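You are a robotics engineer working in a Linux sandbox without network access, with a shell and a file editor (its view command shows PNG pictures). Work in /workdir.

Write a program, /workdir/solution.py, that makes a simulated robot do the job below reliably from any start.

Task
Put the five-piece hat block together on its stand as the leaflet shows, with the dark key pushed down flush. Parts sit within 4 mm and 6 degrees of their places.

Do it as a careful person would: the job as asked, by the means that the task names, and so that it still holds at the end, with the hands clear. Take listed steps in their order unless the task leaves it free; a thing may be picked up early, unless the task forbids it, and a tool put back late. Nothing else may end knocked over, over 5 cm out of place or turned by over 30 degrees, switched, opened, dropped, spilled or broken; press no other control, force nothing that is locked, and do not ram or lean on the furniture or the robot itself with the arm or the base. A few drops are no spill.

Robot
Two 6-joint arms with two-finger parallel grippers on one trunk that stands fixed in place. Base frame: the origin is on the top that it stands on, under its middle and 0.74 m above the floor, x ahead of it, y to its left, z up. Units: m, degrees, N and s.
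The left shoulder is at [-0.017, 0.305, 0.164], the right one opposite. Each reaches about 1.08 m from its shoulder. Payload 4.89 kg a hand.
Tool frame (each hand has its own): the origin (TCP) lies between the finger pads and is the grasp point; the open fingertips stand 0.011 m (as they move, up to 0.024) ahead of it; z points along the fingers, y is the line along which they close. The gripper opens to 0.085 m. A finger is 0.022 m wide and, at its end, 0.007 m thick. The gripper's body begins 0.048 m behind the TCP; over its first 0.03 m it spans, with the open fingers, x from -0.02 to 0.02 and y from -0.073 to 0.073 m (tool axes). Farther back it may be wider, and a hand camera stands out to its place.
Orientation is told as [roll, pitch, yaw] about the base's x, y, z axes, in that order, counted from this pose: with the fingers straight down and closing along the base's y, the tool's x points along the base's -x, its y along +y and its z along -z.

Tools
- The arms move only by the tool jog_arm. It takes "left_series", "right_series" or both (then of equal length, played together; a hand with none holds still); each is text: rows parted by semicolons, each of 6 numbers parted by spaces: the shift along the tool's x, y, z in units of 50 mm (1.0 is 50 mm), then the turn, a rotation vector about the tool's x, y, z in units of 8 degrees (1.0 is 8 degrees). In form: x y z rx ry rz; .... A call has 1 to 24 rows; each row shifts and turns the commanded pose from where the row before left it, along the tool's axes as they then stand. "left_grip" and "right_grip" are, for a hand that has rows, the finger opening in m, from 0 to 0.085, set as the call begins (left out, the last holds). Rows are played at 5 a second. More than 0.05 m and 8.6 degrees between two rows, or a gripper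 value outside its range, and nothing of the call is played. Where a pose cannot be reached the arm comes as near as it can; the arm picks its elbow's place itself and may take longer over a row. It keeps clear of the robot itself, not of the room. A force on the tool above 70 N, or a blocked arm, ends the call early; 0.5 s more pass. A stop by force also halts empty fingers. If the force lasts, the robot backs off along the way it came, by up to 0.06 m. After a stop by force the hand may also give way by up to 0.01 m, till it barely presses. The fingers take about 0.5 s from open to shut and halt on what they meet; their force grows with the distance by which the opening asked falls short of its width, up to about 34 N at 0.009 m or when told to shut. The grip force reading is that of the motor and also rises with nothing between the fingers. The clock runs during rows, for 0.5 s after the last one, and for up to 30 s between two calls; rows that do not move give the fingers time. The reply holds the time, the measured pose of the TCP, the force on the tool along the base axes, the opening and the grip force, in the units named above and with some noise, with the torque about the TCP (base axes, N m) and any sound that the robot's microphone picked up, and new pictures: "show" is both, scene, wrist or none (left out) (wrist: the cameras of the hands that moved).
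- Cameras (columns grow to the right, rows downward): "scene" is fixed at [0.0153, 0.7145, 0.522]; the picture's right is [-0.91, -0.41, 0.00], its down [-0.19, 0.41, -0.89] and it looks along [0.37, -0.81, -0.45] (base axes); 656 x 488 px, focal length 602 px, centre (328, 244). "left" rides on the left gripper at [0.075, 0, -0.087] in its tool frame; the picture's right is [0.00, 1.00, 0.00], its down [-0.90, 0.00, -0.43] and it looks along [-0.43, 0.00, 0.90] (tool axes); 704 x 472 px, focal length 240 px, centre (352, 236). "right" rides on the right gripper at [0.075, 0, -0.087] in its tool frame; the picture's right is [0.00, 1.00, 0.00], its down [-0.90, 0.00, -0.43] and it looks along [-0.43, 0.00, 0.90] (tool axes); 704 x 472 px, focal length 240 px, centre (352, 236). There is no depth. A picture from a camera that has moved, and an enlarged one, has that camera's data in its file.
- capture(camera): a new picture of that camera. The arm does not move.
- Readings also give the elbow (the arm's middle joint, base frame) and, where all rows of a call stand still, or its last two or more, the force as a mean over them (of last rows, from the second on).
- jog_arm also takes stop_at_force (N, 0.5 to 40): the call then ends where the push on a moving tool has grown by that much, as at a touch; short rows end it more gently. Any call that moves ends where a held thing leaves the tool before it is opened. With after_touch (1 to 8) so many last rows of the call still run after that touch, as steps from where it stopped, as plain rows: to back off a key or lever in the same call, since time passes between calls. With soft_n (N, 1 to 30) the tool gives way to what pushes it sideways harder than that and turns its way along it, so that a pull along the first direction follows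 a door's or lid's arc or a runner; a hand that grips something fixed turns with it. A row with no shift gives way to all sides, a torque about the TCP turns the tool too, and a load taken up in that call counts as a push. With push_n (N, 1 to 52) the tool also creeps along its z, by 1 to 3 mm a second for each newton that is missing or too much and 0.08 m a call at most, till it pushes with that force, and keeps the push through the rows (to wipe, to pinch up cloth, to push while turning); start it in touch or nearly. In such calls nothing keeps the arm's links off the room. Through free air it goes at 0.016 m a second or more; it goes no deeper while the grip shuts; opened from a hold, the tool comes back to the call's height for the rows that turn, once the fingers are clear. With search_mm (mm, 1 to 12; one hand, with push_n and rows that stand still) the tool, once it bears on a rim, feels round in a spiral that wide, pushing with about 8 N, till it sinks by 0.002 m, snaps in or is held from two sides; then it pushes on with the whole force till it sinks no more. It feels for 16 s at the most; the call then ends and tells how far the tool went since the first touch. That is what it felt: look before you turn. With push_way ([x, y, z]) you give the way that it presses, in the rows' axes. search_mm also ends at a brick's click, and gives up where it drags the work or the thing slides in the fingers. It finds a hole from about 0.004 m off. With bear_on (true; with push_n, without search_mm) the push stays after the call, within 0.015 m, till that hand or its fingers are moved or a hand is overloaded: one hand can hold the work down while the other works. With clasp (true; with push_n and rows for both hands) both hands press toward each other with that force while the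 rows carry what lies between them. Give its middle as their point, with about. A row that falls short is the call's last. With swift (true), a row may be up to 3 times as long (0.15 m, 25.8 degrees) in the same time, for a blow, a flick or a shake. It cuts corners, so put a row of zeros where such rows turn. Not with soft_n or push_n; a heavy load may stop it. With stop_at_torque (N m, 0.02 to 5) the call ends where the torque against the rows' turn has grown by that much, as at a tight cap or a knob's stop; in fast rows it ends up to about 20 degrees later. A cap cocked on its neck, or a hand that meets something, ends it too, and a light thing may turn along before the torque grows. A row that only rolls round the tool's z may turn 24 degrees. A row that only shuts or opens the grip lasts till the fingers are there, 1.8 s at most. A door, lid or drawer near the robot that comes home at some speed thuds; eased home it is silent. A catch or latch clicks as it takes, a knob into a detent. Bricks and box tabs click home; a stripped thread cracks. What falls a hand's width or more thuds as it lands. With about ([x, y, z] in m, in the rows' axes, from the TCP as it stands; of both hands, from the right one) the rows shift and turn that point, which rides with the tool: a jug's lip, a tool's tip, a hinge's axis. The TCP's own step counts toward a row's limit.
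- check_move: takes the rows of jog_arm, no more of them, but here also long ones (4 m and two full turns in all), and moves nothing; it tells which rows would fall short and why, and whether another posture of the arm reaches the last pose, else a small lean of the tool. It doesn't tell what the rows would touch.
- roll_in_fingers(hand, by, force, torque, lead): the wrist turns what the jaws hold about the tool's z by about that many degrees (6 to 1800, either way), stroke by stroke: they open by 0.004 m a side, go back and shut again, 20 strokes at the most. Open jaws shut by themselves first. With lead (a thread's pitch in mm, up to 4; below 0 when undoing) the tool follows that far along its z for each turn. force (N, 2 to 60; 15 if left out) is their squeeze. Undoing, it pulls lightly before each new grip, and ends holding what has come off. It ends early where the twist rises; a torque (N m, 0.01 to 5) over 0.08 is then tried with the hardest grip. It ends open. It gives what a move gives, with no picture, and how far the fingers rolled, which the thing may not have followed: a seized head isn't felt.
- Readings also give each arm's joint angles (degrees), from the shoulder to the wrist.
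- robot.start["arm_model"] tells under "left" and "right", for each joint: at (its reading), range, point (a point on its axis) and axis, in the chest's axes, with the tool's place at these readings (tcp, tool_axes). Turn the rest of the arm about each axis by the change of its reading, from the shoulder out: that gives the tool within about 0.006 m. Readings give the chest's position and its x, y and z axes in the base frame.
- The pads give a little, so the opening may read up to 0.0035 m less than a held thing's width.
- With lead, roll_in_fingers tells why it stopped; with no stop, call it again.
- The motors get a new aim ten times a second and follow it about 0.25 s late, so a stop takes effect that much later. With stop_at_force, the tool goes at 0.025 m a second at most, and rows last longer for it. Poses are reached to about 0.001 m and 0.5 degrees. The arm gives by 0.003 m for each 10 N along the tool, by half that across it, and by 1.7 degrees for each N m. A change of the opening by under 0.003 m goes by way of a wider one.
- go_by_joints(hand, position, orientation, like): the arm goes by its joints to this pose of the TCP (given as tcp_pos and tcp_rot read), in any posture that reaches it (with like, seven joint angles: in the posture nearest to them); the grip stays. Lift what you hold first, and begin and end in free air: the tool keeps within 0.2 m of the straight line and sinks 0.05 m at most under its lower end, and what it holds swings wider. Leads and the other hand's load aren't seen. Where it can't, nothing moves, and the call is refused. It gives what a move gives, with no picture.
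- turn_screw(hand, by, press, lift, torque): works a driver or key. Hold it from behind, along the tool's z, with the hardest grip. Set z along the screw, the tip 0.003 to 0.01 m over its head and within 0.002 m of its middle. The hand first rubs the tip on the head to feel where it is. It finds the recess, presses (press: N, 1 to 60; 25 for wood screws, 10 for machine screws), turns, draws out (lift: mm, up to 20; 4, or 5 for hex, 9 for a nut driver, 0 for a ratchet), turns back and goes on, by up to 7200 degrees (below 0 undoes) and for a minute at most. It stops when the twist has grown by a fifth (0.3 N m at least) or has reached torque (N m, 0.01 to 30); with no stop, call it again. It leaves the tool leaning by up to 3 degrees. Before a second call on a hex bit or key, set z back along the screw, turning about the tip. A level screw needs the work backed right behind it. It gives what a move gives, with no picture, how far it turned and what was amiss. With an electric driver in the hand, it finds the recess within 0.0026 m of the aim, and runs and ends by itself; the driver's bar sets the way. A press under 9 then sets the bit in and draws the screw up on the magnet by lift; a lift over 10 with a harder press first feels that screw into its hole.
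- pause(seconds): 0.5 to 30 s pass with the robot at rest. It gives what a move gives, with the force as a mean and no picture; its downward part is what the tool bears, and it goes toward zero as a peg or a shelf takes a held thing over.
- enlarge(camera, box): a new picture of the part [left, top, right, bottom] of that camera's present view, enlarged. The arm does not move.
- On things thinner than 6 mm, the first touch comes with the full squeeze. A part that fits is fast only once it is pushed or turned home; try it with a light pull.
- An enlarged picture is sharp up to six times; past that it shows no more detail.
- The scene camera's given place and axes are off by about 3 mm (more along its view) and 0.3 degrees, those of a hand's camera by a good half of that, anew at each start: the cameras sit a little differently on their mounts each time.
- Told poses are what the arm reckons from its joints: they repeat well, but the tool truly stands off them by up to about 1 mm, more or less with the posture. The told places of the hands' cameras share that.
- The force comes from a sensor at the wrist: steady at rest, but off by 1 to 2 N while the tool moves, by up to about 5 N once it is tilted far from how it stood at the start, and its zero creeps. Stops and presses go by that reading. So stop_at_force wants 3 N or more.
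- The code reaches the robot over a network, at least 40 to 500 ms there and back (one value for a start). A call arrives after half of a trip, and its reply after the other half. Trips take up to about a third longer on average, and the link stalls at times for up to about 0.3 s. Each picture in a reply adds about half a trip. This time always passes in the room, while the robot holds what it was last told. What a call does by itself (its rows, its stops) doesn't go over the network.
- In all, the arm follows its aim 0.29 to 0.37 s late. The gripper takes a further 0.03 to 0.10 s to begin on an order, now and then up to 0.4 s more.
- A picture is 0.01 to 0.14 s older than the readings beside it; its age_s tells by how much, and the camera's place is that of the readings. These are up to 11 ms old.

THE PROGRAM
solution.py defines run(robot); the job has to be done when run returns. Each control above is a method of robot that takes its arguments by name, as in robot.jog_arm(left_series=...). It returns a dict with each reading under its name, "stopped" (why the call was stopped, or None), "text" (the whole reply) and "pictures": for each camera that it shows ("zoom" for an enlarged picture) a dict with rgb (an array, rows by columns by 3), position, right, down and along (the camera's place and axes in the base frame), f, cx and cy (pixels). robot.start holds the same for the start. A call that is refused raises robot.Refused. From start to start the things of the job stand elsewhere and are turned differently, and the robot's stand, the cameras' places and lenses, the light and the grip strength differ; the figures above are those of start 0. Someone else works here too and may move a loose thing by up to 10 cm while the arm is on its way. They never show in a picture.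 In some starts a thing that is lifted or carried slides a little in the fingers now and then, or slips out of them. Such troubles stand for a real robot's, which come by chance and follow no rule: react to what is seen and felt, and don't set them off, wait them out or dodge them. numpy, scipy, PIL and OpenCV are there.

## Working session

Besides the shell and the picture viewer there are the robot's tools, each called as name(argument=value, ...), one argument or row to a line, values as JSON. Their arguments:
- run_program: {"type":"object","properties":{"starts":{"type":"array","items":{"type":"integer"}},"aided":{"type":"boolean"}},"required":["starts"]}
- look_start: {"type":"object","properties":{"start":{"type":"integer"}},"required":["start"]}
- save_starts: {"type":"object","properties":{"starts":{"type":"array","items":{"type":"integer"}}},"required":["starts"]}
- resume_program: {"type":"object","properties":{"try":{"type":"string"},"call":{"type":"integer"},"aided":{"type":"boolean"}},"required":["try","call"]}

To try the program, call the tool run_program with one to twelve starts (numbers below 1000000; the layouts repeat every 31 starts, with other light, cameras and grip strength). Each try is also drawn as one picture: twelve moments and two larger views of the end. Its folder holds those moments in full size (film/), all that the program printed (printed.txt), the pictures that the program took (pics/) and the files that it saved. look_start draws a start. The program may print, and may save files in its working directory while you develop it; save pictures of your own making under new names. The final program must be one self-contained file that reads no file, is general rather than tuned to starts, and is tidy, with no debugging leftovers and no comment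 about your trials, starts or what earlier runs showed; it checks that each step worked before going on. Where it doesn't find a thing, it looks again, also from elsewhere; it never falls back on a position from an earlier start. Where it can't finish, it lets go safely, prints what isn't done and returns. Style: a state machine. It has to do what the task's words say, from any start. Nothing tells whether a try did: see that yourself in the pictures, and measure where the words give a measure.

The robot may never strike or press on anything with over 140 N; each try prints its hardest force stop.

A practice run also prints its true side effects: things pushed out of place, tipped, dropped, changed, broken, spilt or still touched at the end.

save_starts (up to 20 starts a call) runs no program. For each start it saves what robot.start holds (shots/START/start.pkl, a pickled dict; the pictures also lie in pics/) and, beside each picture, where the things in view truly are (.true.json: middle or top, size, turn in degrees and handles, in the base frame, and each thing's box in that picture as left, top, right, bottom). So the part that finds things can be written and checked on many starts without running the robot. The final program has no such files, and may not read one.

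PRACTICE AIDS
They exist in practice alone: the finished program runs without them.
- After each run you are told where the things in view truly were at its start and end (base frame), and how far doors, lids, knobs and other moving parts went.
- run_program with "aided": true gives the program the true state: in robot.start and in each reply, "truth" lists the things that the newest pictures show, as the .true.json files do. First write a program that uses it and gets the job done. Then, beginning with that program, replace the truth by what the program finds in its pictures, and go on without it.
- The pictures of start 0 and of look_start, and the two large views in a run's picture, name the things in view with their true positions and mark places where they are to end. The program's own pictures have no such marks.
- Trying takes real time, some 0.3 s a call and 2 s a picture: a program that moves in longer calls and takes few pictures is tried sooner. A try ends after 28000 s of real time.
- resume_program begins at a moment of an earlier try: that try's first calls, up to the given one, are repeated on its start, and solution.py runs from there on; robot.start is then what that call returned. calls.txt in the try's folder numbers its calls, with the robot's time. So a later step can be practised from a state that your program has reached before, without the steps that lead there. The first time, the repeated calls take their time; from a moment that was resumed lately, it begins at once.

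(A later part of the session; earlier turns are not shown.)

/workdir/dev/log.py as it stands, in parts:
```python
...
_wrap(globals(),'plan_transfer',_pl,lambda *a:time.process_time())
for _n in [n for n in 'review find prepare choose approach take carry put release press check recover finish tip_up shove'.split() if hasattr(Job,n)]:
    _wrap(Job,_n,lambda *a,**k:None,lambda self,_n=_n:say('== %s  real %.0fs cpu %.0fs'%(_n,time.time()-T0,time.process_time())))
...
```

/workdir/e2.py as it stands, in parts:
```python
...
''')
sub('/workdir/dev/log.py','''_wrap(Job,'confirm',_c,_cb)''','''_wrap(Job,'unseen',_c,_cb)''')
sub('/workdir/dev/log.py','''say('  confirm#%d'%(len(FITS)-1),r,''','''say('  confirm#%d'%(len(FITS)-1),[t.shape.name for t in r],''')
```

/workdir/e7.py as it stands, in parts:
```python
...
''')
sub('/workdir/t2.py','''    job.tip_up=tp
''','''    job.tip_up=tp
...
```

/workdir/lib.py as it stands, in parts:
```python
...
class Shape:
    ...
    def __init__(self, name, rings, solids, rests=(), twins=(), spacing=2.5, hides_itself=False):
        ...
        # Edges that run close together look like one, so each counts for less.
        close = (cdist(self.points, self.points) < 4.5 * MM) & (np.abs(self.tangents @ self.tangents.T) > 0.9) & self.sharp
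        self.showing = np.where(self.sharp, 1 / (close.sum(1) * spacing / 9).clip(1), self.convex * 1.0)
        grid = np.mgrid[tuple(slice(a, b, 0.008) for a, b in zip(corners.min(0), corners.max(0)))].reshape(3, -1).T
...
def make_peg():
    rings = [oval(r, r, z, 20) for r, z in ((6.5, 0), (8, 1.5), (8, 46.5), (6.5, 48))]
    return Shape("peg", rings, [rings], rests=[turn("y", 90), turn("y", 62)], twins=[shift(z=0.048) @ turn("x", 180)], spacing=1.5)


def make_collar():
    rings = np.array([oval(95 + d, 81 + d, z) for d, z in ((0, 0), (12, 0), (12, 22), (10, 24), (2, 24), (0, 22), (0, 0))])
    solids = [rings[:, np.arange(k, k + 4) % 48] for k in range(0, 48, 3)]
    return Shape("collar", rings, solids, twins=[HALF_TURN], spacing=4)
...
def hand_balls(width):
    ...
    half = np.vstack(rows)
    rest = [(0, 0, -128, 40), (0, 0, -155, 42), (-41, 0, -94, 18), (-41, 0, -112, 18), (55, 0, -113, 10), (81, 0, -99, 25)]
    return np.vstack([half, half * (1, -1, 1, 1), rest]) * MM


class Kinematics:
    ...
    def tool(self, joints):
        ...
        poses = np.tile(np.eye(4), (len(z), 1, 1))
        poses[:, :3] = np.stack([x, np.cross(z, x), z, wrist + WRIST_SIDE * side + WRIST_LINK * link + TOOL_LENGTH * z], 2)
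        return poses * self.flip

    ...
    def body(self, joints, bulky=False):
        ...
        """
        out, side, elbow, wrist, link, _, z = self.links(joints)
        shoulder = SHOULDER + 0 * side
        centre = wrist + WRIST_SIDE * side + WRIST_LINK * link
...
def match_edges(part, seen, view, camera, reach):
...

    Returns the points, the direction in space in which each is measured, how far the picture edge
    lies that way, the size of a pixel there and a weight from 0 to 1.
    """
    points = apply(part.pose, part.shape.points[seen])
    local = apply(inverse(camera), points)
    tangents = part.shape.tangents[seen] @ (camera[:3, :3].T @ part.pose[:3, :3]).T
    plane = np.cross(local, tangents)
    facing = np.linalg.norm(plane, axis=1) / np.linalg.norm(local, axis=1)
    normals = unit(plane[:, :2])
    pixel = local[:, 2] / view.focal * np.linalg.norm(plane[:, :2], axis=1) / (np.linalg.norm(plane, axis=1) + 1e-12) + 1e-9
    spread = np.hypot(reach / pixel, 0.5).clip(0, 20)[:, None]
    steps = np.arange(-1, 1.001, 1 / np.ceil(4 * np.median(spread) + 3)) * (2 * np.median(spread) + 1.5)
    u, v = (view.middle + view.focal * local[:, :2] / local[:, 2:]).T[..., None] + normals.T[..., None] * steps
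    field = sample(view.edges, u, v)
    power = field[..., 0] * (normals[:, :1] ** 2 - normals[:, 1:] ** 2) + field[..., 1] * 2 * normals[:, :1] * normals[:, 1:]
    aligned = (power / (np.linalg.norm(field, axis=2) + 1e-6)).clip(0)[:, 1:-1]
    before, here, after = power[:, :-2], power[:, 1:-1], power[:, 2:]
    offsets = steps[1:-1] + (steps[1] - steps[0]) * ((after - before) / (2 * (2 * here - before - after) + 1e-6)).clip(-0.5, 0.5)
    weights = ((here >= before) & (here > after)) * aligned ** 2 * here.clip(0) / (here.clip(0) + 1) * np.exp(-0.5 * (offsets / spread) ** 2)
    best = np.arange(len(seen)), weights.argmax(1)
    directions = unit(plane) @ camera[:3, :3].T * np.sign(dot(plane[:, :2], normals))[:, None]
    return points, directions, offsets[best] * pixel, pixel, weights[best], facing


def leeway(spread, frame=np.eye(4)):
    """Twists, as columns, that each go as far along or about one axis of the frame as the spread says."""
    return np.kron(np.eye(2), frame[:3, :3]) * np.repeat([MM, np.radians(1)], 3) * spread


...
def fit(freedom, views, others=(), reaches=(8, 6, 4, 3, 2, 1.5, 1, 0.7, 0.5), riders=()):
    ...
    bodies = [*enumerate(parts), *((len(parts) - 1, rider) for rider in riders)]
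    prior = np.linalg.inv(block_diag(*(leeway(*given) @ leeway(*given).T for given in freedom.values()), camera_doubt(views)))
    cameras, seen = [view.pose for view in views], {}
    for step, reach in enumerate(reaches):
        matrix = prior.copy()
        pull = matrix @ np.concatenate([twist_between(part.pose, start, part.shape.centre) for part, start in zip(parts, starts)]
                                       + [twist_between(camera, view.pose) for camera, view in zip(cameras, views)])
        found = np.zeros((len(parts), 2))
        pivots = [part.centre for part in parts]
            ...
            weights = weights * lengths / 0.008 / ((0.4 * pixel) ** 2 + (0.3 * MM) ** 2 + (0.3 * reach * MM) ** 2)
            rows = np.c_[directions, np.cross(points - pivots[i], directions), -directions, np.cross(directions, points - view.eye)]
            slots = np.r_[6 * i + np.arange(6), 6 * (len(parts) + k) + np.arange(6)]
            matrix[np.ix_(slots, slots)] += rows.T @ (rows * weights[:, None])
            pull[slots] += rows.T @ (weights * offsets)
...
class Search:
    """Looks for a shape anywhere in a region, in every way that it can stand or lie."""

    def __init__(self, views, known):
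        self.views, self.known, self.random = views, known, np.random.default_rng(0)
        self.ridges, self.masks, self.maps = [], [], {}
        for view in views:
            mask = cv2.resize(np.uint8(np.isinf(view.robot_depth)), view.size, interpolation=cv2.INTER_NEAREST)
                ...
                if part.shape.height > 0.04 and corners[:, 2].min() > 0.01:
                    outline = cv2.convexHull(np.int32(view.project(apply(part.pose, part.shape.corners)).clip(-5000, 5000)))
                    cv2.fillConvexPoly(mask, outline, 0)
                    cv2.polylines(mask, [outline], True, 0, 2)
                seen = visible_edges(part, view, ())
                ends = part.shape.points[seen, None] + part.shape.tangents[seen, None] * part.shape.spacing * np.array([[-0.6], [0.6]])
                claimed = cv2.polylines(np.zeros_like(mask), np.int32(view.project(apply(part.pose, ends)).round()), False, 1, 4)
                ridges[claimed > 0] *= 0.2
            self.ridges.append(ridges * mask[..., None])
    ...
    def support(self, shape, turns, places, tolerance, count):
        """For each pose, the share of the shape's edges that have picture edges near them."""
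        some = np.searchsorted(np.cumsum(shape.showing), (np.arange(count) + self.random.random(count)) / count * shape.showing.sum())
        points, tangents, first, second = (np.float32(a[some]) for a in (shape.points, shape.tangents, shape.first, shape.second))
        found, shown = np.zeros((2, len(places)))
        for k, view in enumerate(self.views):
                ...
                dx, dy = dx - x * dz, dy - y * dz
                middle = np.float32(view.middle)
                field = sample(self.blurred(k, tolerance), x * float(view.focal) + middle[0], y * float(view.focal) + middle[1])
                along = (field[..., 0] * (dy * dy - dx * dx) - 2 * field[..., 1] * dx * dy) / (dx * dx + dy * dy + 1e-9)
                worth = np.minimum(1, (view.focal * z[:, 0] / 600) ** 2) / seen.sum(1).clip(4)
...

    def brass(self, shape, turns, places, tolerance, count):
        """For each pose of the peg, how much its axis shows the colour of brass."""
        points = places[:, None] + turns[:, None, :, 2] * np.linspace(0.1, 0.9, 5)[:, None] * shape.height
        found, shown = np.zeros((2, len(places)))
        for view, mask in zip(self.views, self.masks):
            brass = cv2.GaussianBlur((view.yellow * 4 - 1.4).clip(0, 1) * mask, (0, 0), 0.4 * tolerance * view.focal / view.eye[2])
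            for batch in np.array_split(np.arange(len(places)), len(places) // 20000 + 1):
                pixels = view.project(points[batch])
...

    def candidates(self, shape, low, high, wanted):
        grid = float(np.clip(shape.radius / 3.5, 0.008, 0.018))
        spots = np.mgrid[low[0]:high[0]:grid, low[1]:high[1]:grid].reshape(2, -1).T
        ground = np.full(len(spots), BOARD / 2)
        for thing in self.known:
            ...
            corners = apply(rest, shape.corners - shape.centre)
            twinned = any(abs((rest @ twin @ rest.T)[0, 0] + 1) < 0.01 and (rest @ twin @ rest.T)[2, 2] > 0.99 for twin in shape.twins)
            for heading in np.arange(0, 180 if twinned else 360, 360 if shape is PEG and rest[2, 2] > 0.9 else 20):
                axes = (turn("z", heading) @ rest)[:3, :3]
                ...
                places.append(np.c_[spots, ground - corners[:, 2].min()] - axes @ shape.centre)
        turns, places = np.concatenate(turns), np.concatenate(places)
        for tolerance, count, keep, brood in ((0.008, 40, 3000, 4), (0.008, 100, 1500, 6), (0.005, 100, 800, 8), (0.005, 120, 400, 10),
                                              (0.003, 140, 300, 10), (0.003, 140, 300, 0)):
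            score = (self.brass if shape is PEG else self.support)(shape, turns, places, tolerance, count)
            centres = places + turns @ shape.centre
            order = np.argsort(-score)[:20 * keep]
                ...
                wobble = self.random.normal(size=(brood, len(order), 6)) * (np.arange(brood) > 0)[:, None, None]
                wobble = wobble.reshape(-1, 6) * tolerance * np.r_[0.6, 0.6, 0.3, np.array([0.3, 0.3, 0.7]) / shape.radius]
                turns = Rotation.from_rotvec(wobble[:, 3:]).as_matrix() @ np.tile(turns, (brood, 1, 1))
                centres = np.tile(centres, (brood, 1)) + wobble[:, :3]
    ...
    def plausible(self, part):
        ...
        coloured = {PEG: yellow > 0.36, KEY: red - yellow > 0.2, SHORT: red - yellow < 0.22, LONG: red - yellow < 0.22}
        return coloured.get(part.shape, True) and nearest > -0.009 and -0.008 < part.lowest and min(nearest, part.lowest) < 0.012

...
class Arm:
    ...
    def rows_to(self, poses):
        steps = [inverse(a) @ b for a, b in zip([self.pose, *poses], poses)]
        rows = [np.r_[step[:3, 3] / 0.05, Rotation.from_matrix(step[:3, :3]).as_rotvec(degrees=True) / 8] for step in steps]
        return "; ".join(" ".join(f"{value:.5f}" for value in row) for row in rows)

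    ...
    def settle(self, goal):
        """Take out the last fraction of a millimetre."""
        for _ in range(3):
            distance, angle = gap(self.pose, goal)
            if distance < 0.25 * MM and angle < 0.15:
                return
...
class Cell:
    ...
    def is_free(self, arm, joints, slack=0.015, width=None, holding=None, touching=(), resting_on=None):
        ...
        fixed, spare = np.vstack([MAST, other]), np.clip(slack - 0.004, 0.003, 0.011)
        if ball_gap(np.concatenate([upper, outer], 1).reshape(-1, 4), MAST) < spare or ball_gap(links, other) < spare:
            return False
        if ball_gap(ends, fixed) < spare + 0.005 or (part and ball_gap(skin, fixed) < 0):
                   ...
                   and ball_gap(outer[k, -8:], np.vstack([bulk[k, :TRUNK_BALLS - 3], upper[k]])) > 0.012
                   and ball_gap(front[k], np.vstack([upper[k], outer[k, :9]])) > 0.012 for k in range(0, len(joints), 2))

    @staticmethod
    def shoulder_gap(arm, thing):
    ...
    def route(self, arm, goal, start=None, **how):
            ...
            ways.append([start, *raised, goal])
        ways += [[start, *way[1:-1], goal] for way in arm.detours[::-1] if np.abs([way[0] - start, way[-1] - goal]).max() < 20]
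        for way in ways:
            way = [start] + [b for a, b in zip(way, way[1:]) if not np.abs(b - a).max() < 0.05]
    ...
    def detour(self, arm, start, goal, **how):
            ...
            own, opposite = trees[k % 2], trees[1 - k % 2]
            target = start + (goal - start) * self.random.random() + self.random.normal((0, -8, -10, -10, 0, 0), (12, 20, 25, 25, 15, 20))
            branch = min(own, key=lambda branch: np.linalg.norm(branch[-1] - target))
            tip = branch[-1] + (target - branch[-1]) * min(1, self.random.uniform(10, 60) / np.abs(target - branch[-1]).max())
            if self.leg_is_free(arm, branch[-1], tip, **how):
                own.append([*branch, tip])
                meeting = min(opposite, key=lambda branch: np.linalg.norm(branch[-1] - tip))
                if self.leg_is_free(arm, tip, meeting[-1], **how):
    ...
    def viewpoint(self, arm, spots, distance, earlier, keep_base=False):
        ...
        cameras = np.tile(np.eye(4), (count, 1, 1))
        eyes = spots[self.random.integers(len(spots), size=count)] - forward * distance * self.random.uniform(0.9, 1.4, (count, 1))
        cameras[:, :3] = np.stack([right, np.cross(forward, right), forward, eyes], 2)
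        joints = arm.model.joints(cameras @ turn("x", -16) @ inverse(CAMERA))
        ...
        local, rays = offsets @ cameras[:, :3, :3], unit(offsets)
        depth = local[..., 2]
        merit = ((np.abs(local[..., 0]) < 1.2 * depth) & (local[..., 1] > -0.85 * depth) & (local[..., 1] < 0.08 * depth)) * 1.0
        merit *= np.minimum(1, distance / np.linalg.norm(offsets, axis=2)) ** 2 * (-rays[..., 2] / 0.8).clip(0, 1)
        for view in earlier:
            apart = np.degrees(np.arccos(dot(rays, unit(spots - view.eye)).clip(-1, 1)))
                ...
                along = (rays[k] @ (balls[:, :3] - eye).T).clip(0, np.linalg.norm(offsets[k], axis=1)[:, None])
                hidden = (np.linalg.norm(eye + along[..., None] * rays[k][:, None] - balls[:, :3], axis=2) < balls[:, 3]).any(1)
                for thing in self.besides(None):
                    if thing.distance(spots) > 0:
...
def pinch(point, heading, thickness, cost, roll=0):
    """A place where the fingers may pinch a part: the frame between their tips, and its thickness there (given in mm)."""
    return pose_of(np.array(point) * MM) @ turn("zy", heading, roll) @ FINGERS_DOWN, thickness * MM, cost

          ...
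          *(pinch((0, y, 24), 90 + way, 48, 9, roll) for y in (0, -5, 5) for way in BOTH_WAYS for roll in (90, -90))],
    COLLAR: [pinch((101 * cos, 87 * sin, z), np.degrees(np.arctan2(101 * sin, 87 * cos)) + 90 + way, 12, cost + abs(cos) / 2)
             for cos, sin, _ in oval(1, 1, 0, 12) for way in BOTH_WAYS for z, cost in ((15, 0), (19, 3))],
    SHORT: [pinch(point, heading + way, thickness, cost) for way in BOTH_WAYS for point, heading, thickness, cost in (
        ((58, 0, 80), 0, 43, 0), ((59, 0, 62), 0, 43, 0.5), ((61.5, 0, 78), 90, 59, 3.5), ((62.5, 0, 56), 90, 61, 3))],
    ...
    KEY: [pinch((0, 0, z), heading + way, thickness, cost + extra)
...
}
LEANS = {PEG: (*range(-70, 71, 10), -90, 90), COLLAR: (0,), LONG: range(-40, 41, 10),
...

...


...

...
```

```bash
cd /workdir && python3 - <<'EOF'
from ed import *
H='src/h_job.py'
sub('src/e_find.py','''MOUNT, POSTURE = (1.5, 1.5, 2, 0.17, 0.17, 0.17), (0.7, 0.7, 0.7, 0.1, 0.1, 0.1)      # the same for a hand's camera
''','''# The same for a hand's camera: by how it sits on its mount, and by the arm's posture.
MOUNT, POSTURE = (1.5, 1.5, 2, 0.17, 0.17, 0.17), (0.8, 0.8, 0.8, 0.11, 0.11, 0.11)
# How far across an edge (mm) a fit looks for it, step by step.
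CLOSE_REACHES = (4, 3, 2, 1.5, 1, 0.7, 0.5)
WIDE_REACHES = (8, 6, *CLOSE_REACHES)
''')
sub('src/e_find.py','reaches=(8, 6, 4, 3, 2, 1.5, 1, 0.7, 0.5)','reaches=WIDE_REACHES')
sub(H,'''CLOSE_REACHES = (4, 3, 2, 1.5, 1, 0.7, 0.5)
''','')
sub(H,'''MOST_SETBACKS, MOST_TRANSFERS = 20, 40
''','''MOST_SETBACKS, MOST_TRANSFERS, MOST_IMPASSES = 20, 40, 4
''')
sub(H,'''        self.setbacks = self.transfers = 0
''','''        self.calibrated = False
        self.setbacks = self.transfers = self.impasses = 0
''')
between(H,'''        missing = []
        for thing in self.known:''','''    def looks_changed''','''        missing, stand = [], None
        for thing in self.known:
            trial = Part(thing.shape, thing.pose if thing.seat is None else stand.pose @ thing.seat)
            reaches = WIDE_REACHES if thing is self.stand else CLOSE_REACHES
            share, length = fit({trial: (KNOWN,)}, views, self.cell.besides(thing), reaches)[trial]
            stand = trial if thing is self.stand else stand
            covered = thing.shape is PEG and thing.seat is not None
            if length > 4 * thing.shape.radius and share < CONFIRMED and not covered:
                missing.append(thing)
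        return missing

''')
sub(H,'''        cell.ceiling = 0.0
        for part in self.due:''','''        if not self.calibrated:
            self.calibrate(views)
        cell.ceiling = 0.0
        for part in self.due:''')
sub(H,'''    def guesses(self, thing):''','''    def calibrate(self, views):
        """Learn how each hand's camera sits on its mount, from where the views of all things agree best."""
        self.measure({thing: (FLAT if thing.shape in FLAT_ON_TABLE else FREE,) for thing in self.known}, views)
        for arm in self.cell.arms:
            errors = [view.error for view in views if view.hand == arm.hand]
            if errors:
                arm.mount = nudged(np.eye(4), np.mean(errors, 0), np.zeros(3))
        self.calibrated = True

    def guesses(self, thing):''')
between(H,'''        if self.transfer:
            return self.prepare
        if any(arm.misses''','''    def forget_misses''','''        if self.transfer:
            return self.prepare
        print(f"There is no way to take the {due[0].shape.name}.")
        self.impasses += 1
        return self.look_again if self.impasses < MOST_IMPASSES else self.finish

    def look_again(self):
        """Measure the next parts and their neighbours from close by, and give every grip another chance."""
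        self.forget_misses()
        centres = [part.centre for part in self.due]
        for part in self.parts:
            if part.seat is None and cdist([part.centre], centres).min() < 0.16:
                arm, idle = self.arms_for(part)
                self.cell.park(idle)
                if not self.inspect(arm, part):
                    self.lose(part)
                    break
        return self.find

''')
sub(H,'''        freedom = {self.stand: (FLAT,)} | {part: (SEATED,) for part in self.seated}
''','''        self.measure({self.stand: (STILL,)}, views)
        freedom = {self.stand: (FLAT,)} | {part: (SEATED,) for part in self.seated}
''')
EOF
python3 build.py lib
cat > t27.py <<'EOF'
# aim(): starts that are off by some mm
import os,sys
os.environ['OMP_NUM_THREADS']='1'
from ds import *
rng=np.random.default_rng(0)
res={}
for run in sys.argv[1:]:
    for k,f in enumerate(data(run)[1]):
        if len(f['parts'])!=2 or f['parts'][1][0]!='stand' or len(f['views'])!=1: continue
        V,fr,others,kw=getfit(run,k); part,stand=list(fr)
        riders=[o for o in others if o.shape not in FLAT_ON_TABLE and np.linalg.norm(o.pose[:2,3]-stand.pose[:2,3])<.01]
        allp=list(fr)+others; fit(fr,V,allp,riders=riders,**kw); base={p:p.pose for p in allp}
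        for d in (0.003,0.0055):
            a=rng.uniform(0,6.28); off=nudged(np.eye(4),np.r_[d*np.cos(a),d*np.sin(a),0,0,0,np.radians(rng.normal()*.7)],stand.centre)
            for name,R in (('now',kw['reaches']),('wide',(8,6,5,4,3,2,1.5,1,.7,.5,.5))):
                for p in allp: p.pose=off@base[p] if p is stand or p in riders else base[p]
                q=fit(fr,V,allp,R,riders)
                dd,ang=gap(inverse(stand.pose)@part.pose,inverse(base[stand])@base[part],part.shape.centre)
                res.setdefault((d,name),[]).append((dd*1000,ang))
for n,r in res.items():
    r=np.array(r); print(n,len(r),'dist>1: %d >2: %d ang>1.5: %d'%((r[:,0]>1).sum(),(r[:,0]>2).sum(),(r[:,1]>1.5).sum()),r.max(0).round(1))
EOF
python3 t27.py $(cd runs; ls -d 033_* | head -6) > o1.txt 2>&1 & python3 t27.py $(cd runs; ls -d 033_* | tail -6) > o2.txt 2>&1; wait; cat o1.txt o2.txt
```

```text
(0.003, 'now') 84 dist>1: 4 >2: 3 ang>1.5: 2 [2.4 3.1]
(0.003, 'wide') 84 dist>1: 4 >2: 3 ang>1.5: 2 [3.5 4.1]
(0.0055, 'now') 84 dist>1: 7 >2: 5 ang>1.5: 3 [6.3 2.5]
(0.0055, 'wide') 84 dist>1: 3 >2: 3 ang>1.5: 1 [6.4 3.1]
(0.003, 'now') 86 dist>1: 0 >2: 0 ang>1.5: 0 [0.6 0.9]
(0.003, 'wide') 86 dist>1: 1 >2: 0 ang>1.5: 1 [2.  3.2]
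(0.0055, 'now') 86 dist>1: 7 >2: 6 ang>1.5: 4 [10.5  5.7]
(0.0055, 'wide') 86 dist>1: 5 >2: 5 ang>1.5: 3 [10.6  5.7]
```

```bash
cd /workdir && python3 - <<'EOF'
from ed import *
B,C,E,F,G,H=('src/%s.py'%n for n in 'b_shapes c_arm e_find f_cell g_plan h_job'.split())
sub(B,'''        close = (cdist(self.points, self.points) < 4.5 * MM) & (np.abs(self.tangents @ self.tangents.T) > 0.9) & self.sharp
''','''        parallel = np.abs(self.tangents @ self.tangents.T) > 0.9
        close = (cdist(self.points, self.points) < 4.5 * MM) & parallel & self.sharp
''')
sub(B,'''rests=[turn("y", 90), turn("y", 62)], twins=[shift(z=0.048) @ turn("x", 180)], spacing=1.5)''','''rests=[turn("y", 90), turn("y", 62)],
                 twins=[shift(z=0.048) @ turn("x", 180)], spacing=1.5)''')
sub(B,'''    rings = np.array([oval(95 + d, 81 + d, z) for d, z in ((0, 0), (12, 0), (12, 22), (10, 24), (2, 24), (0, 22), (0, 0))])
''','''    section = ((0, 0), (12, 0), (12, 22), (10, 24), (2, 24), (0, 22), (0, 0))
    rings = np.array([oval(95 + d, 81 + d, z) for d, z in section])
''')
sub(C,'''    rest = [(0, 0, -128, 40), (0, 0, -155, 42), (-41, 0, -94, 18), (-41, 0, -112, 18), (55, 0, -113, 10), (81, 0, -99, 25)]
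    return np.vstack([half, half * (1, -1, 1, 1), rest]) * MM
''','''    body = [(0, 0, -128, 40), (0, 0, -155, 42), (-41, 0, -94, 18), (-41, 0, -112, 18)]
    camera = [(55, 0, -113, 10), (81, 0, -99, 25)]
    return np.vstack([half, half * (1, -1, 1, 1), body, camera]) * MM
''')
sub(C,'''        poses[:, :3] = np.stack([x, np.cross(z, x), z, wrist + WRIST_SIDE * side + WRIST_LINK * link + TOOL_LENGTH * z], 2)
''','''        place = wrist + WRIST_SIDE * side + WRIST_LINK * link + TOOL_LENGTH * z
        poses[:, :3] = np.stack([x, np.cross(z, x), z, place], 2)
''')
between(E,'''    Returns the points, the direction in space''','''def leeway''','''    Returns the points, the direction in space in which each is measured, how far the picture edge
    lies that way, the size of a pixel there, a weight from 0 to 1, and how squarely each is seen.
    """
    points = apply(part.pose, part.shape.points[seen])
    local = apply(inverse(camera), points)
    tangents = part.shape.tangents[seen] @ (camera[:3, :3].T @ part.pose[:3, :3]).T
    plane = np.cross(local, tangents)
    facing = np.linalg.norm(plane, axis=1) / np.linalg.norm(local, axis=1)
    normals = unit(plane[:, :2])
    pixel = local[:, 2] / view.focal * np.linalg.norm(unit(plane)[:, :2], axis=1) + 1e-9
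    spread = np.hypot(reach / pixel, 0.5).clip(0, 20)[:, None]
    steps = np.arange(-1, 1.001, 1 / np.ceil(4 * np.median(spread) + 3)) * (2 * np.median(spread) + 1.5)
    u, v = (view.middle + view.focal * local[:, :2] / local[:, 2:]).T[..., None] + normals.T[..., None] * steps
    field = sample(view.edges, u, v)
    across, down = normals.T[..., None]
    power = field[..., 0] * (across ** 2 - down ** 2) + field[..., 1] * 2 * across * down
    aligned = (power / (np.linalg.norm(field, axis=2) + 1e-6)).clip(0)[:, 1:-1]
    before, here, after = power[:, :-2], power[:, 1:-1], power[:, 2:]
    summit = ((after - before) / (2 * (2 * here - before - after) + 1e-6)).clip(-0.5, 0.5)
    offsets = steps[1:-1] + (steps[1] - steps[0]) * summit
    strength = ((here >= before) & (here > after)) * here.clip(0) / (here.clip(0) + 1)
    weights = strength * aligned ** 2 * np.exp(-0.5 * (offsets / spread) ** 2)
    best = np.arange(len(seen)), weights.argmax(1)
    directions = unit(plane) @ camera[:3, :3].T * np.sign(dot(plane[:, :2], normals))[:, None]
    return points, directions, offsets[best] * pixel, pixel, weights[best], facing


''')
sub(E,'''    prior = np.linalg.inv(block_diag(*(leeway(*given) @ leeway(*given).T for given in freedom.values()), camera_doubt(views)))
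''','''    doubts = [leeway(*given) @ leeway(*given).T for given in freedom.values()]
    prior = np.linalg.inv(block_diag(*doubts, camera_doubt(views)))
''')
sub(E,'''        matrix = prior.copy()
        pull = matrix @ np.concatenate([twist_between(part.pose, start, part.shape.centre) for part, start in zip(parts, starts)]
                                       + [twist_between(camera, view.pose) for camera, view in zip(cameras, views)])
''','''        back = [twist_between(part.pose, start, part.shape.centre) for part, start in zip(parts, starts)]
        back += [twist_between(camera, view.pose) for camera, view in zip(cameras, views)]
        matrix, pull = prior.copy(), prior @ np.concatenate(back)
''')
sub(E,'''            rows = np.c_[directions, np.cross(points - pivots[i], directions), -directions, np.cross(directions, points - view.eye)]
''','''            rows = np.c_[directions, np.cross(points - pivots[i], directions),
                         -directions, np.cross(directions, points - view.eye)]
''')
sub(E,'''                    outline = cv2.convexHull(np.int32(view.project(apply(part.pose, part.shape.corners)).clip(-5000, 5000)))
''','''                    pixels = view.project(apply(part.pose, part.shape.corners))
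                    outline = cv2.convexHull(np.int32(pixels.clip(-5000, 5000)))
''')
sub(E,'''                ends = part.shape.points[seen, None] + part.shape.tangents[seen, None] * part.shape.spacing * np.array([[-0.6], [0.6]])
                claimed = cv2.polylines(np.zeros_like(mask), np.int32(view.project(apply(part.pose, ends)).round()), False, 1, 4)
''','''                along = part.shape.tangents[seen, None] * part.shape.spacing * np.array([[-0.6], [0.6]])
                strokes = view.project(apply(part.pose, part.shape.points[seen, None] + along))
                claimed = cv2.polylines(np.zeros_like(mask), np.int32(strokes.round()), False, 1, 4)
''')
sub(E,'''        some = np.searchsorted(np.cumsum(shape.showing), (np.arange(count) + self.random.random(count)) / count * shape.showing.sum())
        points, tangents, first, second = (np.float32(a[some]) for a in (shape.points, shape.tangents, shape.first, shape.second))
''','''        marks = (np.arange(count) + self.random.random(count)) / count * shape.showing.sum()
        some = np.searchsorted(np.cumsum(shape.showing), marks)
        points, tangents = np.float32(shape.points[some]), np.float32(shape.tangents[some])
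        first, second = np.float32(shape.first[some]), np.float32(shape.second[some])
''')
sub(E,'''                middle = np.float32(view.middle)
                field = sample(self.blurred(k, tolerance), x * float(view.focal) + middle[0], y * float(view.focal) + middle[1])
''','''                middle, focal = np.float32(view.middle), float(view.focal)
                field = sample(self.blurred(k, tolerance), x * focal + middle[0], y * focal + middle[1])
''')
sub(E,'''            brass = cv2.GaussianBlur((view.yellow * 4 - 1.4).clip(0, 1) * mask, (0, 0), 0.4 * tolerance * view.focal / view.eye[2])
''','''            sigma = 0.4 * tolerance * view.focal / view.eye[2]
            brass = cv2.GaussianBlur((view.yellow * 4 - 1.4).clip(0, 1) * mask, (0, 0), sigma)
''')
sub(E,'''    def candidates(self, shape, low, high, wanted):
''','''    def grid(self, shape, low, high):
        """The turns and places of the shape at rest all over the region."""
''')
sub(E,'''        grid = float(np.clip(shape.radius / 3.5, 0.008, 0.018))
        spots = np.mgrid[low[0]:high[0]:grid, low[1]:high[1]:grid].reshape(2, -1).T
''','''        step = float(np.clip(shape.radius / 3.5, 0.008, 0.018))
        spots = np.mgrid[low[0]:high[0]:step, low[1]:high[1]:step].reshape(2, -1).T
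''')
sub(E,'''            twinned = any(abs((rest @ twin @ rest.T)[0, 0] + 1) < 0.01 and (rest @ twin @ rest.T)[2, 2] > 0.99 for twin in shape.twins)
''','''            twinned = any(np.allclose((rest @ twin @ rest.T)[:3, :3], HALF_TURN[:3, :3]) for twin in shape.twins)
''')
sub(E,'''        turns, places = np.concatenate(turns), np.concatenate(places)
        for tolerance, count, keep, brood in ((0.008, 40, 3000, 4), (0.008, 100, 1500, 6), (0.005, 100, 800, 8), (0.005, 120, 400, 10),
                                              (0.003, 140, 300, 10), (0.003, 140, 300, 0)):
''','''        return np.concatenate(turns), np.concatenate(places)

    def candidates(self, shape, low, high, wanted):
        """The best few poses, bred from the grid: each round keeps the best of every patch and varies them."""
        turns, places = self.grid(shape, low, high)
        for tolerance, count, keep, brood in self.ROUNDS:
''')
sub(E,'''    """Looks for a shape anywhere in a region, in every way that it can stand or lie."""
''','''    """Looks for a shape anywhere in a region, in every way that it can stand or lie."""

    # For each round: the tolerance, the edge points tried, the poses kept and the variants made of each.
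    ROUNDS = ((0.008, 40, 3000, 4), (0.008, 100, 1500, 6), (0.005, 100, 800, 8),
              (0.005, 120, 400, 10), (0.003, 140, 300, 10), (0.003, 140, 300, 0))
''')
sub(E,'''                wobble = wobble.reshape(-1, 6) * tolerance * np.r_[0.6, 0.6, 0.3, np.array([0.3, 0.3, 0.7]) / shape.radius]
''','''                wobble = wobble.reshape(-1, 6) * tolerance * (0.6, 0.6, 0.3, 0.3, 0.3, 0.7)
                wobble[:, 3:] /= shape.radius
''')
sub(E,'''        return coloured.get(part.shape, True) and nearest > -0.009 and -0.008 < part.lowest and min(nearest, part.lowest) < 0.012''','''        rests = nearest > -0.009 and part.lowest > -0.008 and min(nearest, part.lowest) < 0.012
        return rests and coloured.get(part.shape, True)''')

sub(F,'''        rows = [np.r_[step[:3, 3] / 0.05, Rotation.from_matrix(step[:3, :3]).as_rotvec(degrees=True) / 8] for step in steps]
''','''        rows = [twist_between(np.eye(4), step) / np.repeat([0.05, np.radians(8)], 3) for step in steps]
''')
sub(F,'''        if ball_gap(np.concatenate([upper, outer], 1).reshape(-1, 4), MAST) < spare or ball_gap(links, other) < spare:
''','''        slim = np.concatenate([upper, outer], 1).reshape(-1, 4)
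        if ball_gap(slim, MAST) < spare or ball_gap(links, other) < spare:
''') if False else None
sub(F,'''                   and ball_gap(front[k], np.vstack([upper[k], outer[k, :9]])) > 0.012 for k in range(0, len(joints), 2))
''','''                   and ball_gap(front[k], np.vstack([upper[k], outer[k, :9]])) > 0.012
                   for k in range(0, len(joints), 2))
''')
sub(F,'''        ways += [[start, *way[1:-1], goal] for way in arm.detours[::-1] if np.abs([way[0] - start, way[-1] - goal]).max() < 20]
''','''        for way in arm.detours[::-1]:
            if np.abs([way[0] - start, way[-1] - goal]).max() < 20:
                ways.append([start, *way[1:-1], goal])
''')
sub(F,'''            target = start + (goal - start) * self.random.random() + self.random.normal((0, -8, -10, -10, 0, 0), (12, 20, 25, 25, 15, 20))
            branch = min(own, key=lambda branch: np.linalg.norm(branch[-1] - target))
            tip = branch[-1] + (target - branch[-1]) * min(1, self.random.uniform(10, 60) / np.abs(target - branch[-1]).max())
''','''            target = start + (goal - start) * self.random.random()
            target += self.random.normal((0, -8, -10, -10, 0, 0), (12, 20, 25, 25, 15, 20))
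            branch = min(own, key=lambda branch: np.linalg.norm(branch[-1] - target))
            leg = target - branch[-1]
            tip = branch[-1] + leg * min(1, self.random.uniform(10, 60) / np.abs(leg).max())
''')
sub(F,'''        eyes = spots[self.random.integers(len(spots), size=count)] - forward * distance * self.random.uniform(0.9, 1.4, (count, 1))
''','''        aims = spots[self.random.integers(len(spots), size=count)]
        eyes = aims - forward * distance * self.random.uniform(0.9, 1.4, (count, 1))
''')
sub(F,'''        merit = ((np.abs(local[..., 0]) < 1.2 * depth) & (local[..., 1] > -0.85 * depth) & (local[..., 1] < 0.08 * depth)) * 1.0
        merit *= np.minimum(1, distance / np.linalg.norm(offsets, axis=2)) ** 2 * (-rays[..., 2] / 0.8).clip(0, 1)
''','''        across, down, depth = np.moveaxis(local, -1, 0)
        merit = np.minimum(1, distance / np.linalg.norm(offsets, axis=2)) ** 2 * (-rays[..., 2] / 0.8).clip(0, 1)
        merit *= (np.abs(across) < 1.2 * depth) & (down > -0.85 * depth) & (down < 0.08 * depth)    # above the fingers
''')
sub(F,'''        depth = local[..., 2]
''','')
sub(F,'''                hidden = (np.linalg.norm(eye + along[..., None] * rays[k][:, None] - balls[:, :3], axis=2) < balls[:, 3]).any(1)
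''','''                nearest = eye + along[..., None] * rays[k][:, None]
                hidden = (np.linalg.norm(nearest - balls[:, :3], axis=2) < balls[:, 3]).any(1)
''')

sub(G,'''    """A place where the fingers may pinch a part: the frame between their tips, and its thickness there (given in mm)."""
''','''    """A place where the fingers may pinch a part: the frame between them and its thickness there (given in mm)."""
''')
sub(G,'''    COLLAR: [pinch((101 * cos, 87 * sin, z), np.degrees(np.arctan2(101 * sin, 87 * cos)) + 90 + way, 12, cost + abs(cos) / 2)
''','''    COLLAR: [pinch((101 * cos, 87 * sin, z), np.degrees(np.arctan2(101 * sin, 87 * cos)) + 90 + way, 12,
                   cost + abs(cos) / 2)
''')
sub(G,'''          for way in BOTH_WAYS for z, cost in ((84, 0), (58, 0.5)) for heading, thickness, extra in ((90, 63, 0), (0, 54, 3))],
''','''          for way in BOTH_WAYS for z, cost in ((84, 0), (58, 0.5))
          for heading, thickness, extra in ((90, 63, 0), (0, 54, 3))],
''')
sub(G,'''    depths = (8, 3, 0) if shape is PEG and 20 < tilt_of(part.pose) < 160 else (8,)      # of the fingertips beyond the pinch
    for twin, (frame, thickness, cost), lean, beyond in itertools.product(shape.twins, PINCHES[shape], LEANS[shape], depths):
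''','''    depths = (8, 3, 0) if shape is PEG and 20 < tilt_of(part.pose) < 160 else (8,)  # of the fingertips beyond the pinch
    grips = itertools.product(shape.twins, PINCHES[shape], LEANS[shape], depths)
    for twin, (frame, thickness, cost), lean, beyond in grips:
''')
sub(G,'''        how = {"width": option.opening, "slack": slack}
        option.hover = cell.backed_off(arm, pick, -(pick @ turn("y", slant))[:3, 2], (0.07, 0.1, 0.14, 0.18), **how | {"slack": slack + 0.004})
        if option.hover is not None and cell.line_is_free(arm, option.hover, pick, touching=[part], **how | {"slack": near}):
            option.lifted = way_up(cell, arm, pick, part, option.grasp, option.thickness, slack)
            return option.lifted is not None and bool(cell.route(arm, arm.model.joints(option.hover)[0], **how))
''','''        back, width = -(pick @ turn("y", slant))[:3, 2], option.opening
        hover = cell.backed_off(arm, pick, back, (0.07, 0.1, 0.14, 0.18), width=width, slack=slack + 0.004)
        if hover is not None and cell.line_is_free(arm, hover, pick, touching=[part], width=width, slack=near):
            option.hover, option.lifted = hover, way_up(cell, arm, pick, part, option.grasp, option.thickness, slack)
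            return option.lifted is not None and cell.route(arm, arm.model.joints(hover)[0], width=width, slack=slack)
''')
sub(G,'''            and np.abs(np.diff(joints, axis=0)).max() < 30 and cell.route(move.arm, joints[0], slack=0.008, width=move.opening))
''','''            and np.abs(np.diff(joints, axis=0)).max() < 30
            and cell.route(move.arm, joints[0], slack=0.008, width=move.opening))
''')
sub(G,'''        return min(room_round(cell, part, points), np.hypot(*points[:, :2].T).min() - 0.1) + 0.03 * level + 0.03 * in_working_area(points)
''','''        room = min(room_round(cell, part, points), np.hypot(*points[:, :2].T).min() - 0.1)
        return room + 0.03 * level + 0.03 * in_working_area(points)
''')
sub(G,'''            if path_is_free(cell, shove, [*shove.rise(-0.012)[::-1], *map(shove.tool, np.linspace(0, distance, 12)), *shove.rise(distance - 0.02)]):
''','''            stroke = map(shove.tool, np.linspace(0, distance, 12))
            if path_is_free(cell, shove, [*shove.rise(-0.012)[::-1], *stroke, *shove.rise(distance - 0.02)]):
''')
sub(G,'''    return roll_for(cell, arm, part, level=True) or next(filter(None, shoves()), None) or roll_for(cell, arm, part, level=False)
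''','''    return roll_for(cell, arm, part, level=True) or first_of(shoves()) or roll_for(cell, arm, part, level=False)
''')
sub(G,'''    shoves = (shove_along(cell, arm, part, way, distance) for gain, way, distance in slides(cell, part) if gain > 0.005)
    return next(filter(None, shoves), None)
''','''    return first_of(shove_along(cell, arm, part, *slide) for gain, *slide in slides(cell, part) if gain > 0.005)
''')
sub(G,'''def plan_shove(''','''def first_of(moves):
    return next(filter(None, moves), None)


def plan_shove(''')
sub(G,'''    outside = [(np.abs(apply(inverse(board.pose), points)[:, :2]) - board.shape.corners[:, :2].max(0)).max(1) for board in boards]
''','''    outside = [(np.abs(apply(inverse(board.pose), points)[:, :2]) - board.shape.corners[:, :2].max(0)).max(1)
               for board in boards]
''')
sub(G,'''        if np.abs(corners[:, 1]).max() > TABLE_SIDE or cdist(np.abs(corners[:, :2]), [np.abs(SHOULDER[:2])]).min() < 0.225:
''','''        if np.abs(corners[:, 1]).max() > TABLE_SIDE or from_shoulders(corners).min() < 0.225:
''')
sub(G,'''    return inside.all() and cdist(np.abs(points[:, :2]), [np.abs(SHOULDER[:2])]).min() > 0.2
''','''    return inside.all() and from_shoulders(points).min() > 0.2
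''')
sub(G,'''def in_working_area(''','''def from_shoulders(points):
    """How far each point is from the upright axis of the nearer shoulder."""
    return np.hypot(points[:, 0] - SHOULDER[0], np.abs(points[:, 1]) + SHOULDER[1])


def in_working_area(''')
sub(H,'''table[np.hypot(table[:, 0] - SHOULDER[0], np.abs(table[:, 1]) + SHOULDER[1]) > 0.12]''','''table[from_shoulders(table) > 0.12]''')
sub(H,'next(filter(None, (way(part) for way in ways for part in due)), None)','first_of(way(part) for way in ways for part in due)')
sub(H,'''        self.cell.things = [self.leaflet, self.stand, *pieces[2:], Part(PIECE_BOARD), Part(COLLAR_BOARD), collar, *pieces[:2], key, peg]
''','''        boards = [Part(shape) for shape in BOARDS]
        # The order in which they are looked for: what is plain to see first, as it explains edges away.
        self.cell.things = [self.leaflet, self.stand, *pieces[2:], *boards, collar, *pieces[:2], key, peg]
''')
sub(H,'''        for _ in range(count):
            views += self.look([arm], corners[::len(corners) // 12 + 1], 0.14 + 1.2 * part.shape.radius, views, around=around)
''','''        spots = corners[::len(corners) // 12 + 1]
        for _ in range(count):
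            views += self.look([arm], spots, 0.14 + 1.2 * part.shape.radius, views, around=around)
''')
sub(H,'''                spots = table[cdist(table[:, :2], [thing.last_seen.centre[:2] for thing in missing]).min(1) < 0.2 + 0.1 * attempt]
''','''                places = [thing.last_seen.centre[:2] for thing in missing]
                spots = table[cdist(table[:, :2], places).min(1) < 0.2 + 0.1 * attempt]
''')
sub(H,'''                    thing.pose = min((thing.pose @ twin for twin in STAND.twins), key=lambda pose: gap(pose, thing.last_seen.pose)[1])
                    for part in self.seated:
                        part.pose = thing.pose @ part.seat
                    self.measure({thing: (FLAT,)}, views)
''','''                    self.reseat(views)
''')
sub(H,'''    def calibrate(self, views):''','''    def reseat(self, views):
        """The stand has been found again: what is on it has gone along with it."""
        stand = self.stand
        stand.pose = min((stand.pose @ twin for twin in STAND.twins), key=lambda new: gap(new, stand.last_seen.pose)[1])
        for part in self.seated:
            part.pose = stand.pose @ part.seat
        self.measure({stand: (FLAT,)}, views)

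    def calibrate(self, views):''')
sub(H,'''        for _ in range(3):
            views += self.look(self.cell.arms, hint.centre[None], 0.25, views, keep_base, hint.centre + reach * sphere_directions(20))
''','''        around = hint.centre + reach * sphere_directions(20)
        for _ in range(3):
            views += self.look(self.cell.arms, hint.centre[None], 0.25, views, keep_base, around)
''')
sub(H,'''            seats = [shift(z=PLATEAU) @ side for side in (np.eye(4), HALF_TURN) if all(gap(side, seat)[1] > 90 for seat in taken)]
''','''            sides = [side for side in (np.eye(4), HALF_TURN) if all(gap(side, seat)[1] > 90 for seat in taken)]
            seats = [shift(z=PLATEAU) @ side for side in sides]
''')
sub(H,'''        distance, angle = min((gap(pose, goal, part.shape.centre) for pose in poses for goal, _ in self.seats_for(part)),
                              key=lambda both: both[0] + both[1] * MM)
''','''        gaps = [gap(pose, goal, part.shape.centre) for pose in poses for goal, _ in self.seats_for(part)]
        distance, angle = min(gaps, key=lambda both: both[0] + both[1] * MM)
''')
sub(H,'''        gone = [thing for thing, (share, length) in quality.items() if share < CONFIRMED and length > 3 * thing.shape.radius]
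''','''        gone = [thing for thing, (share, length) in quality.items()
                if share < CONFIRMED and length > 3 * thing.shape.radius]
''')
EOF
python3 build.py lib; awk 'length>120 {print FILENAME":"FNR": "length": "$0}' src/*.py
python3 - <<'EOF'
import ast,re,collections
s=open('/workdir/lib.py').read(); t=ast.parse(s)
defs=set()
for n in ast.walk(t):
    if isinstance(n,(ast.FunctionDef,ast.ClassDef)): defs.add(n.name)
    if isinstance(n,ast.Name) and isinstance(n.ctx,ast.Store): defs.add(n.id)
    if isinstance(n,ast.Attribute) and isinstance(n.ctx,ast.Store): defs.add(n.attr)
    if isinstance(n,ast.alias): defs.add(n.asname or n.name)
used=set(n.id for n in ast.walk(t) if isinstance(n,ast.Name) and isinstance(n.ctx,ast.Load))|set(n.attr for n in ast.walk(t) if isinstance(n,ast.Attribute) and isinstance(n.ctx,ast.Load))
print('unused',defs-used)
for f in ast.walk(t):
    if isinstance(f,ast.FunctionDef):
        st={n.id for n in ast.walk(f) if isinstance(n,ast.Name) and isinstance(n.ctx,ast.Store)}|{a.arg for a in f.args.args}
        ld={n.id for n in ast.walk(f) if isinstance(n,ast.Name) and isinstance(n.ctx,ast.Load)}
        if st-ld-{'_'}: print(f.name,st-ld-{'_'})
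import lib
for sh in (lib.PEG,lib.KEY,lib.STAND,lib.COLLAR,lib.SHORT,lib.PIECE_BOARD):
    import numpy as np
    print(sh.name,[ (any(abs((r @ w @ r.T)[0, 0] + 1) < 0.01 and (r @ w @ r.T)[2, 2] > 0.99 for w in sh.twins), any(np.allclose((r @ w @ r.T)[:3, :3], lib.HALF_TURN[:3, :3]) for w in sh.twins)) for r in sh.rests])
EOF
```

```text
unused {'__init__', '_'}
body {'out'}
brass {'count'}
rise {'self'}
peg [(False, False), (True, True), (False, False)]
key [(True, True), (False, False), (False, False)]
stand [(True, True)]
collar [(True, True)]
short piece [(False, False), (False, False), (False, False), (False, False), (False, False)]
piece board [(True, True)]
```

```bash
cd /workdir && python3 - <<'EOF'
from ed import *
B,C,E,F,G,H=('src/%s.py'%n for n in 'b_shapes c_arm e_find f_cell g_plan h_job'.split())
sub(C,'''        out, side, elbow, wrist, link, _, z = self.links(joints)
        shoulder''','''        _, side, elbow, wrist, link, _, z = self.links(joints)
        shoulder''')
sub(E,'def brass(self, shape, turns, places, tolerance, count):','def brass(self, turns, places, tolerance):')
sub(E,'np.linspace(0.1, 0.9, 5)[:, None] * shape.height','np.linspace(0.1, 0.9, 5)[:, None] * PEG.height')
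sub(E,'''            score = (self.brass if shape is PEG else self.support)(shape, turns, places, tolerance, count)
''','''            poses = turns, places, tolerance
            score = self.brass(*poses) if shape is PEG else self.support(shape, *poses, count)
''')
between(H,'''    def rise(self, arm, height):''','''    def review(self):''','')
sub(H,'self.rise(arm, self.cell.ceiling + 0.05)','arm.rise(self.cell.ceiling + 0.05)')
sub(H,'self.rise(arm, cell.ceiling + 0.05)','arm.rise(cell.ceiling + 0.05)')
sub(F,'''    def rest(self, rows=2''','''    def rise(self, height):
        """Lift the hand straight up till all of it is above the height."""
        lift = height - lowest_of(carried_balls(self.pose, hand_balls(self.width)))
        if lift > 0.005:
            self.line(shift(z=lift) @ self.pose, step=0.035)

    def rest(self, rows=2''')
sub('/workdir/t2.py','job.rise(arm,0.33)','arm.rise(0.33)')
sub('/workdir/t2.py','job=Job(robot); cell=job.cell;','job=Job(robot); job.calibrated=True; cell=job.cell;')
sub('/workdir/dev/log.py',"'review find prepare","'look_again review find prepare")
open('/workdir/dev/log.py','a').write('''
def _cal(r,b,self,views): say('  mounts',*[(twist_between(np.eye(4),a.mount)*np.repeat([1000,57.3],3)).round(1) for a in self.cell.arms])
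_wrap(Job,'calibrate',_cal)
''')
EOF
python3 build.py dev/log.py; timeout 500 python3 t2.py 0 6 15 22 > o1.txt 2>&1 &
cd /workdir; cat > t28.py <<'EOF'
# the whole search on recorded survey pictures
import os,sys,time
os.environ['OMP_NUM_THREADS']='1'
from ds import *
for run in sys.argv[1:]:
    V=views(run,range(9)); T=truth_parts(int(run.split('start')[1])); known=[]
    for sh in (LEAFLET,STAND,LONG,LONG,PIECE_BOARD,COLLAR_BOARD,COLLAR,SHORT,SHORT,KEY,PEG):
        pose,m=Search(V,known).best(sh,np.array([-.05,-.55,0]),np.array([.7,.55,0])); p=Part(sh,pose); known.append(p)
        print(sh.name[:6],'%.2f'%m,'%.0f'%min([np.linalg.norm(t.centre-p.centre)*1000 for t in T if t.shape is sh]+[99]),end=' | ')
    print()
EOF
sleep 3; python3 t28.py 033_start140 033_start141; wait; cat o1.txt
```

```text
leafle 0.51 3 | stand 0.51 2 | long p 0.54 2 | long p 0.48 3 | piece  0.61 0 | collar 0.65 1 | collar 0.43 2 | short  0.52 1 | short  0.51 2 | key 0.48 2 | peg 0.46 2 | 
leafle 0.59 4 | stand 0.53 0 | long p 0.59 2 | long p 0.58 2 | piece  0.57 1 | collar 0.58 4 | collar 0.44 2 | short  0.60 1 | short  0.51 2 | key 0.55 4 | peg 0.44 4 | 
0 peg:l0 col:l1 sho:r5 sho:r4 lon:l4 lon:r2 key:r2 12s 263 calls
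6 peg:l3 col:l2 sho:r1 sho:r1 lon:r2 shove tip:r lon:r1 key:r1 11s 287 calls
15 peg:l1 col:l1 sho:r4 sho:r*10 sho:r1 lon:r2 lon:r2 key:r1 12s 297 calls
22 peg:l*11 peg:l1 col:l1 sho:r1 sho:r2 lon:r2 lon:r2 key:r1 18s 297 calls
```

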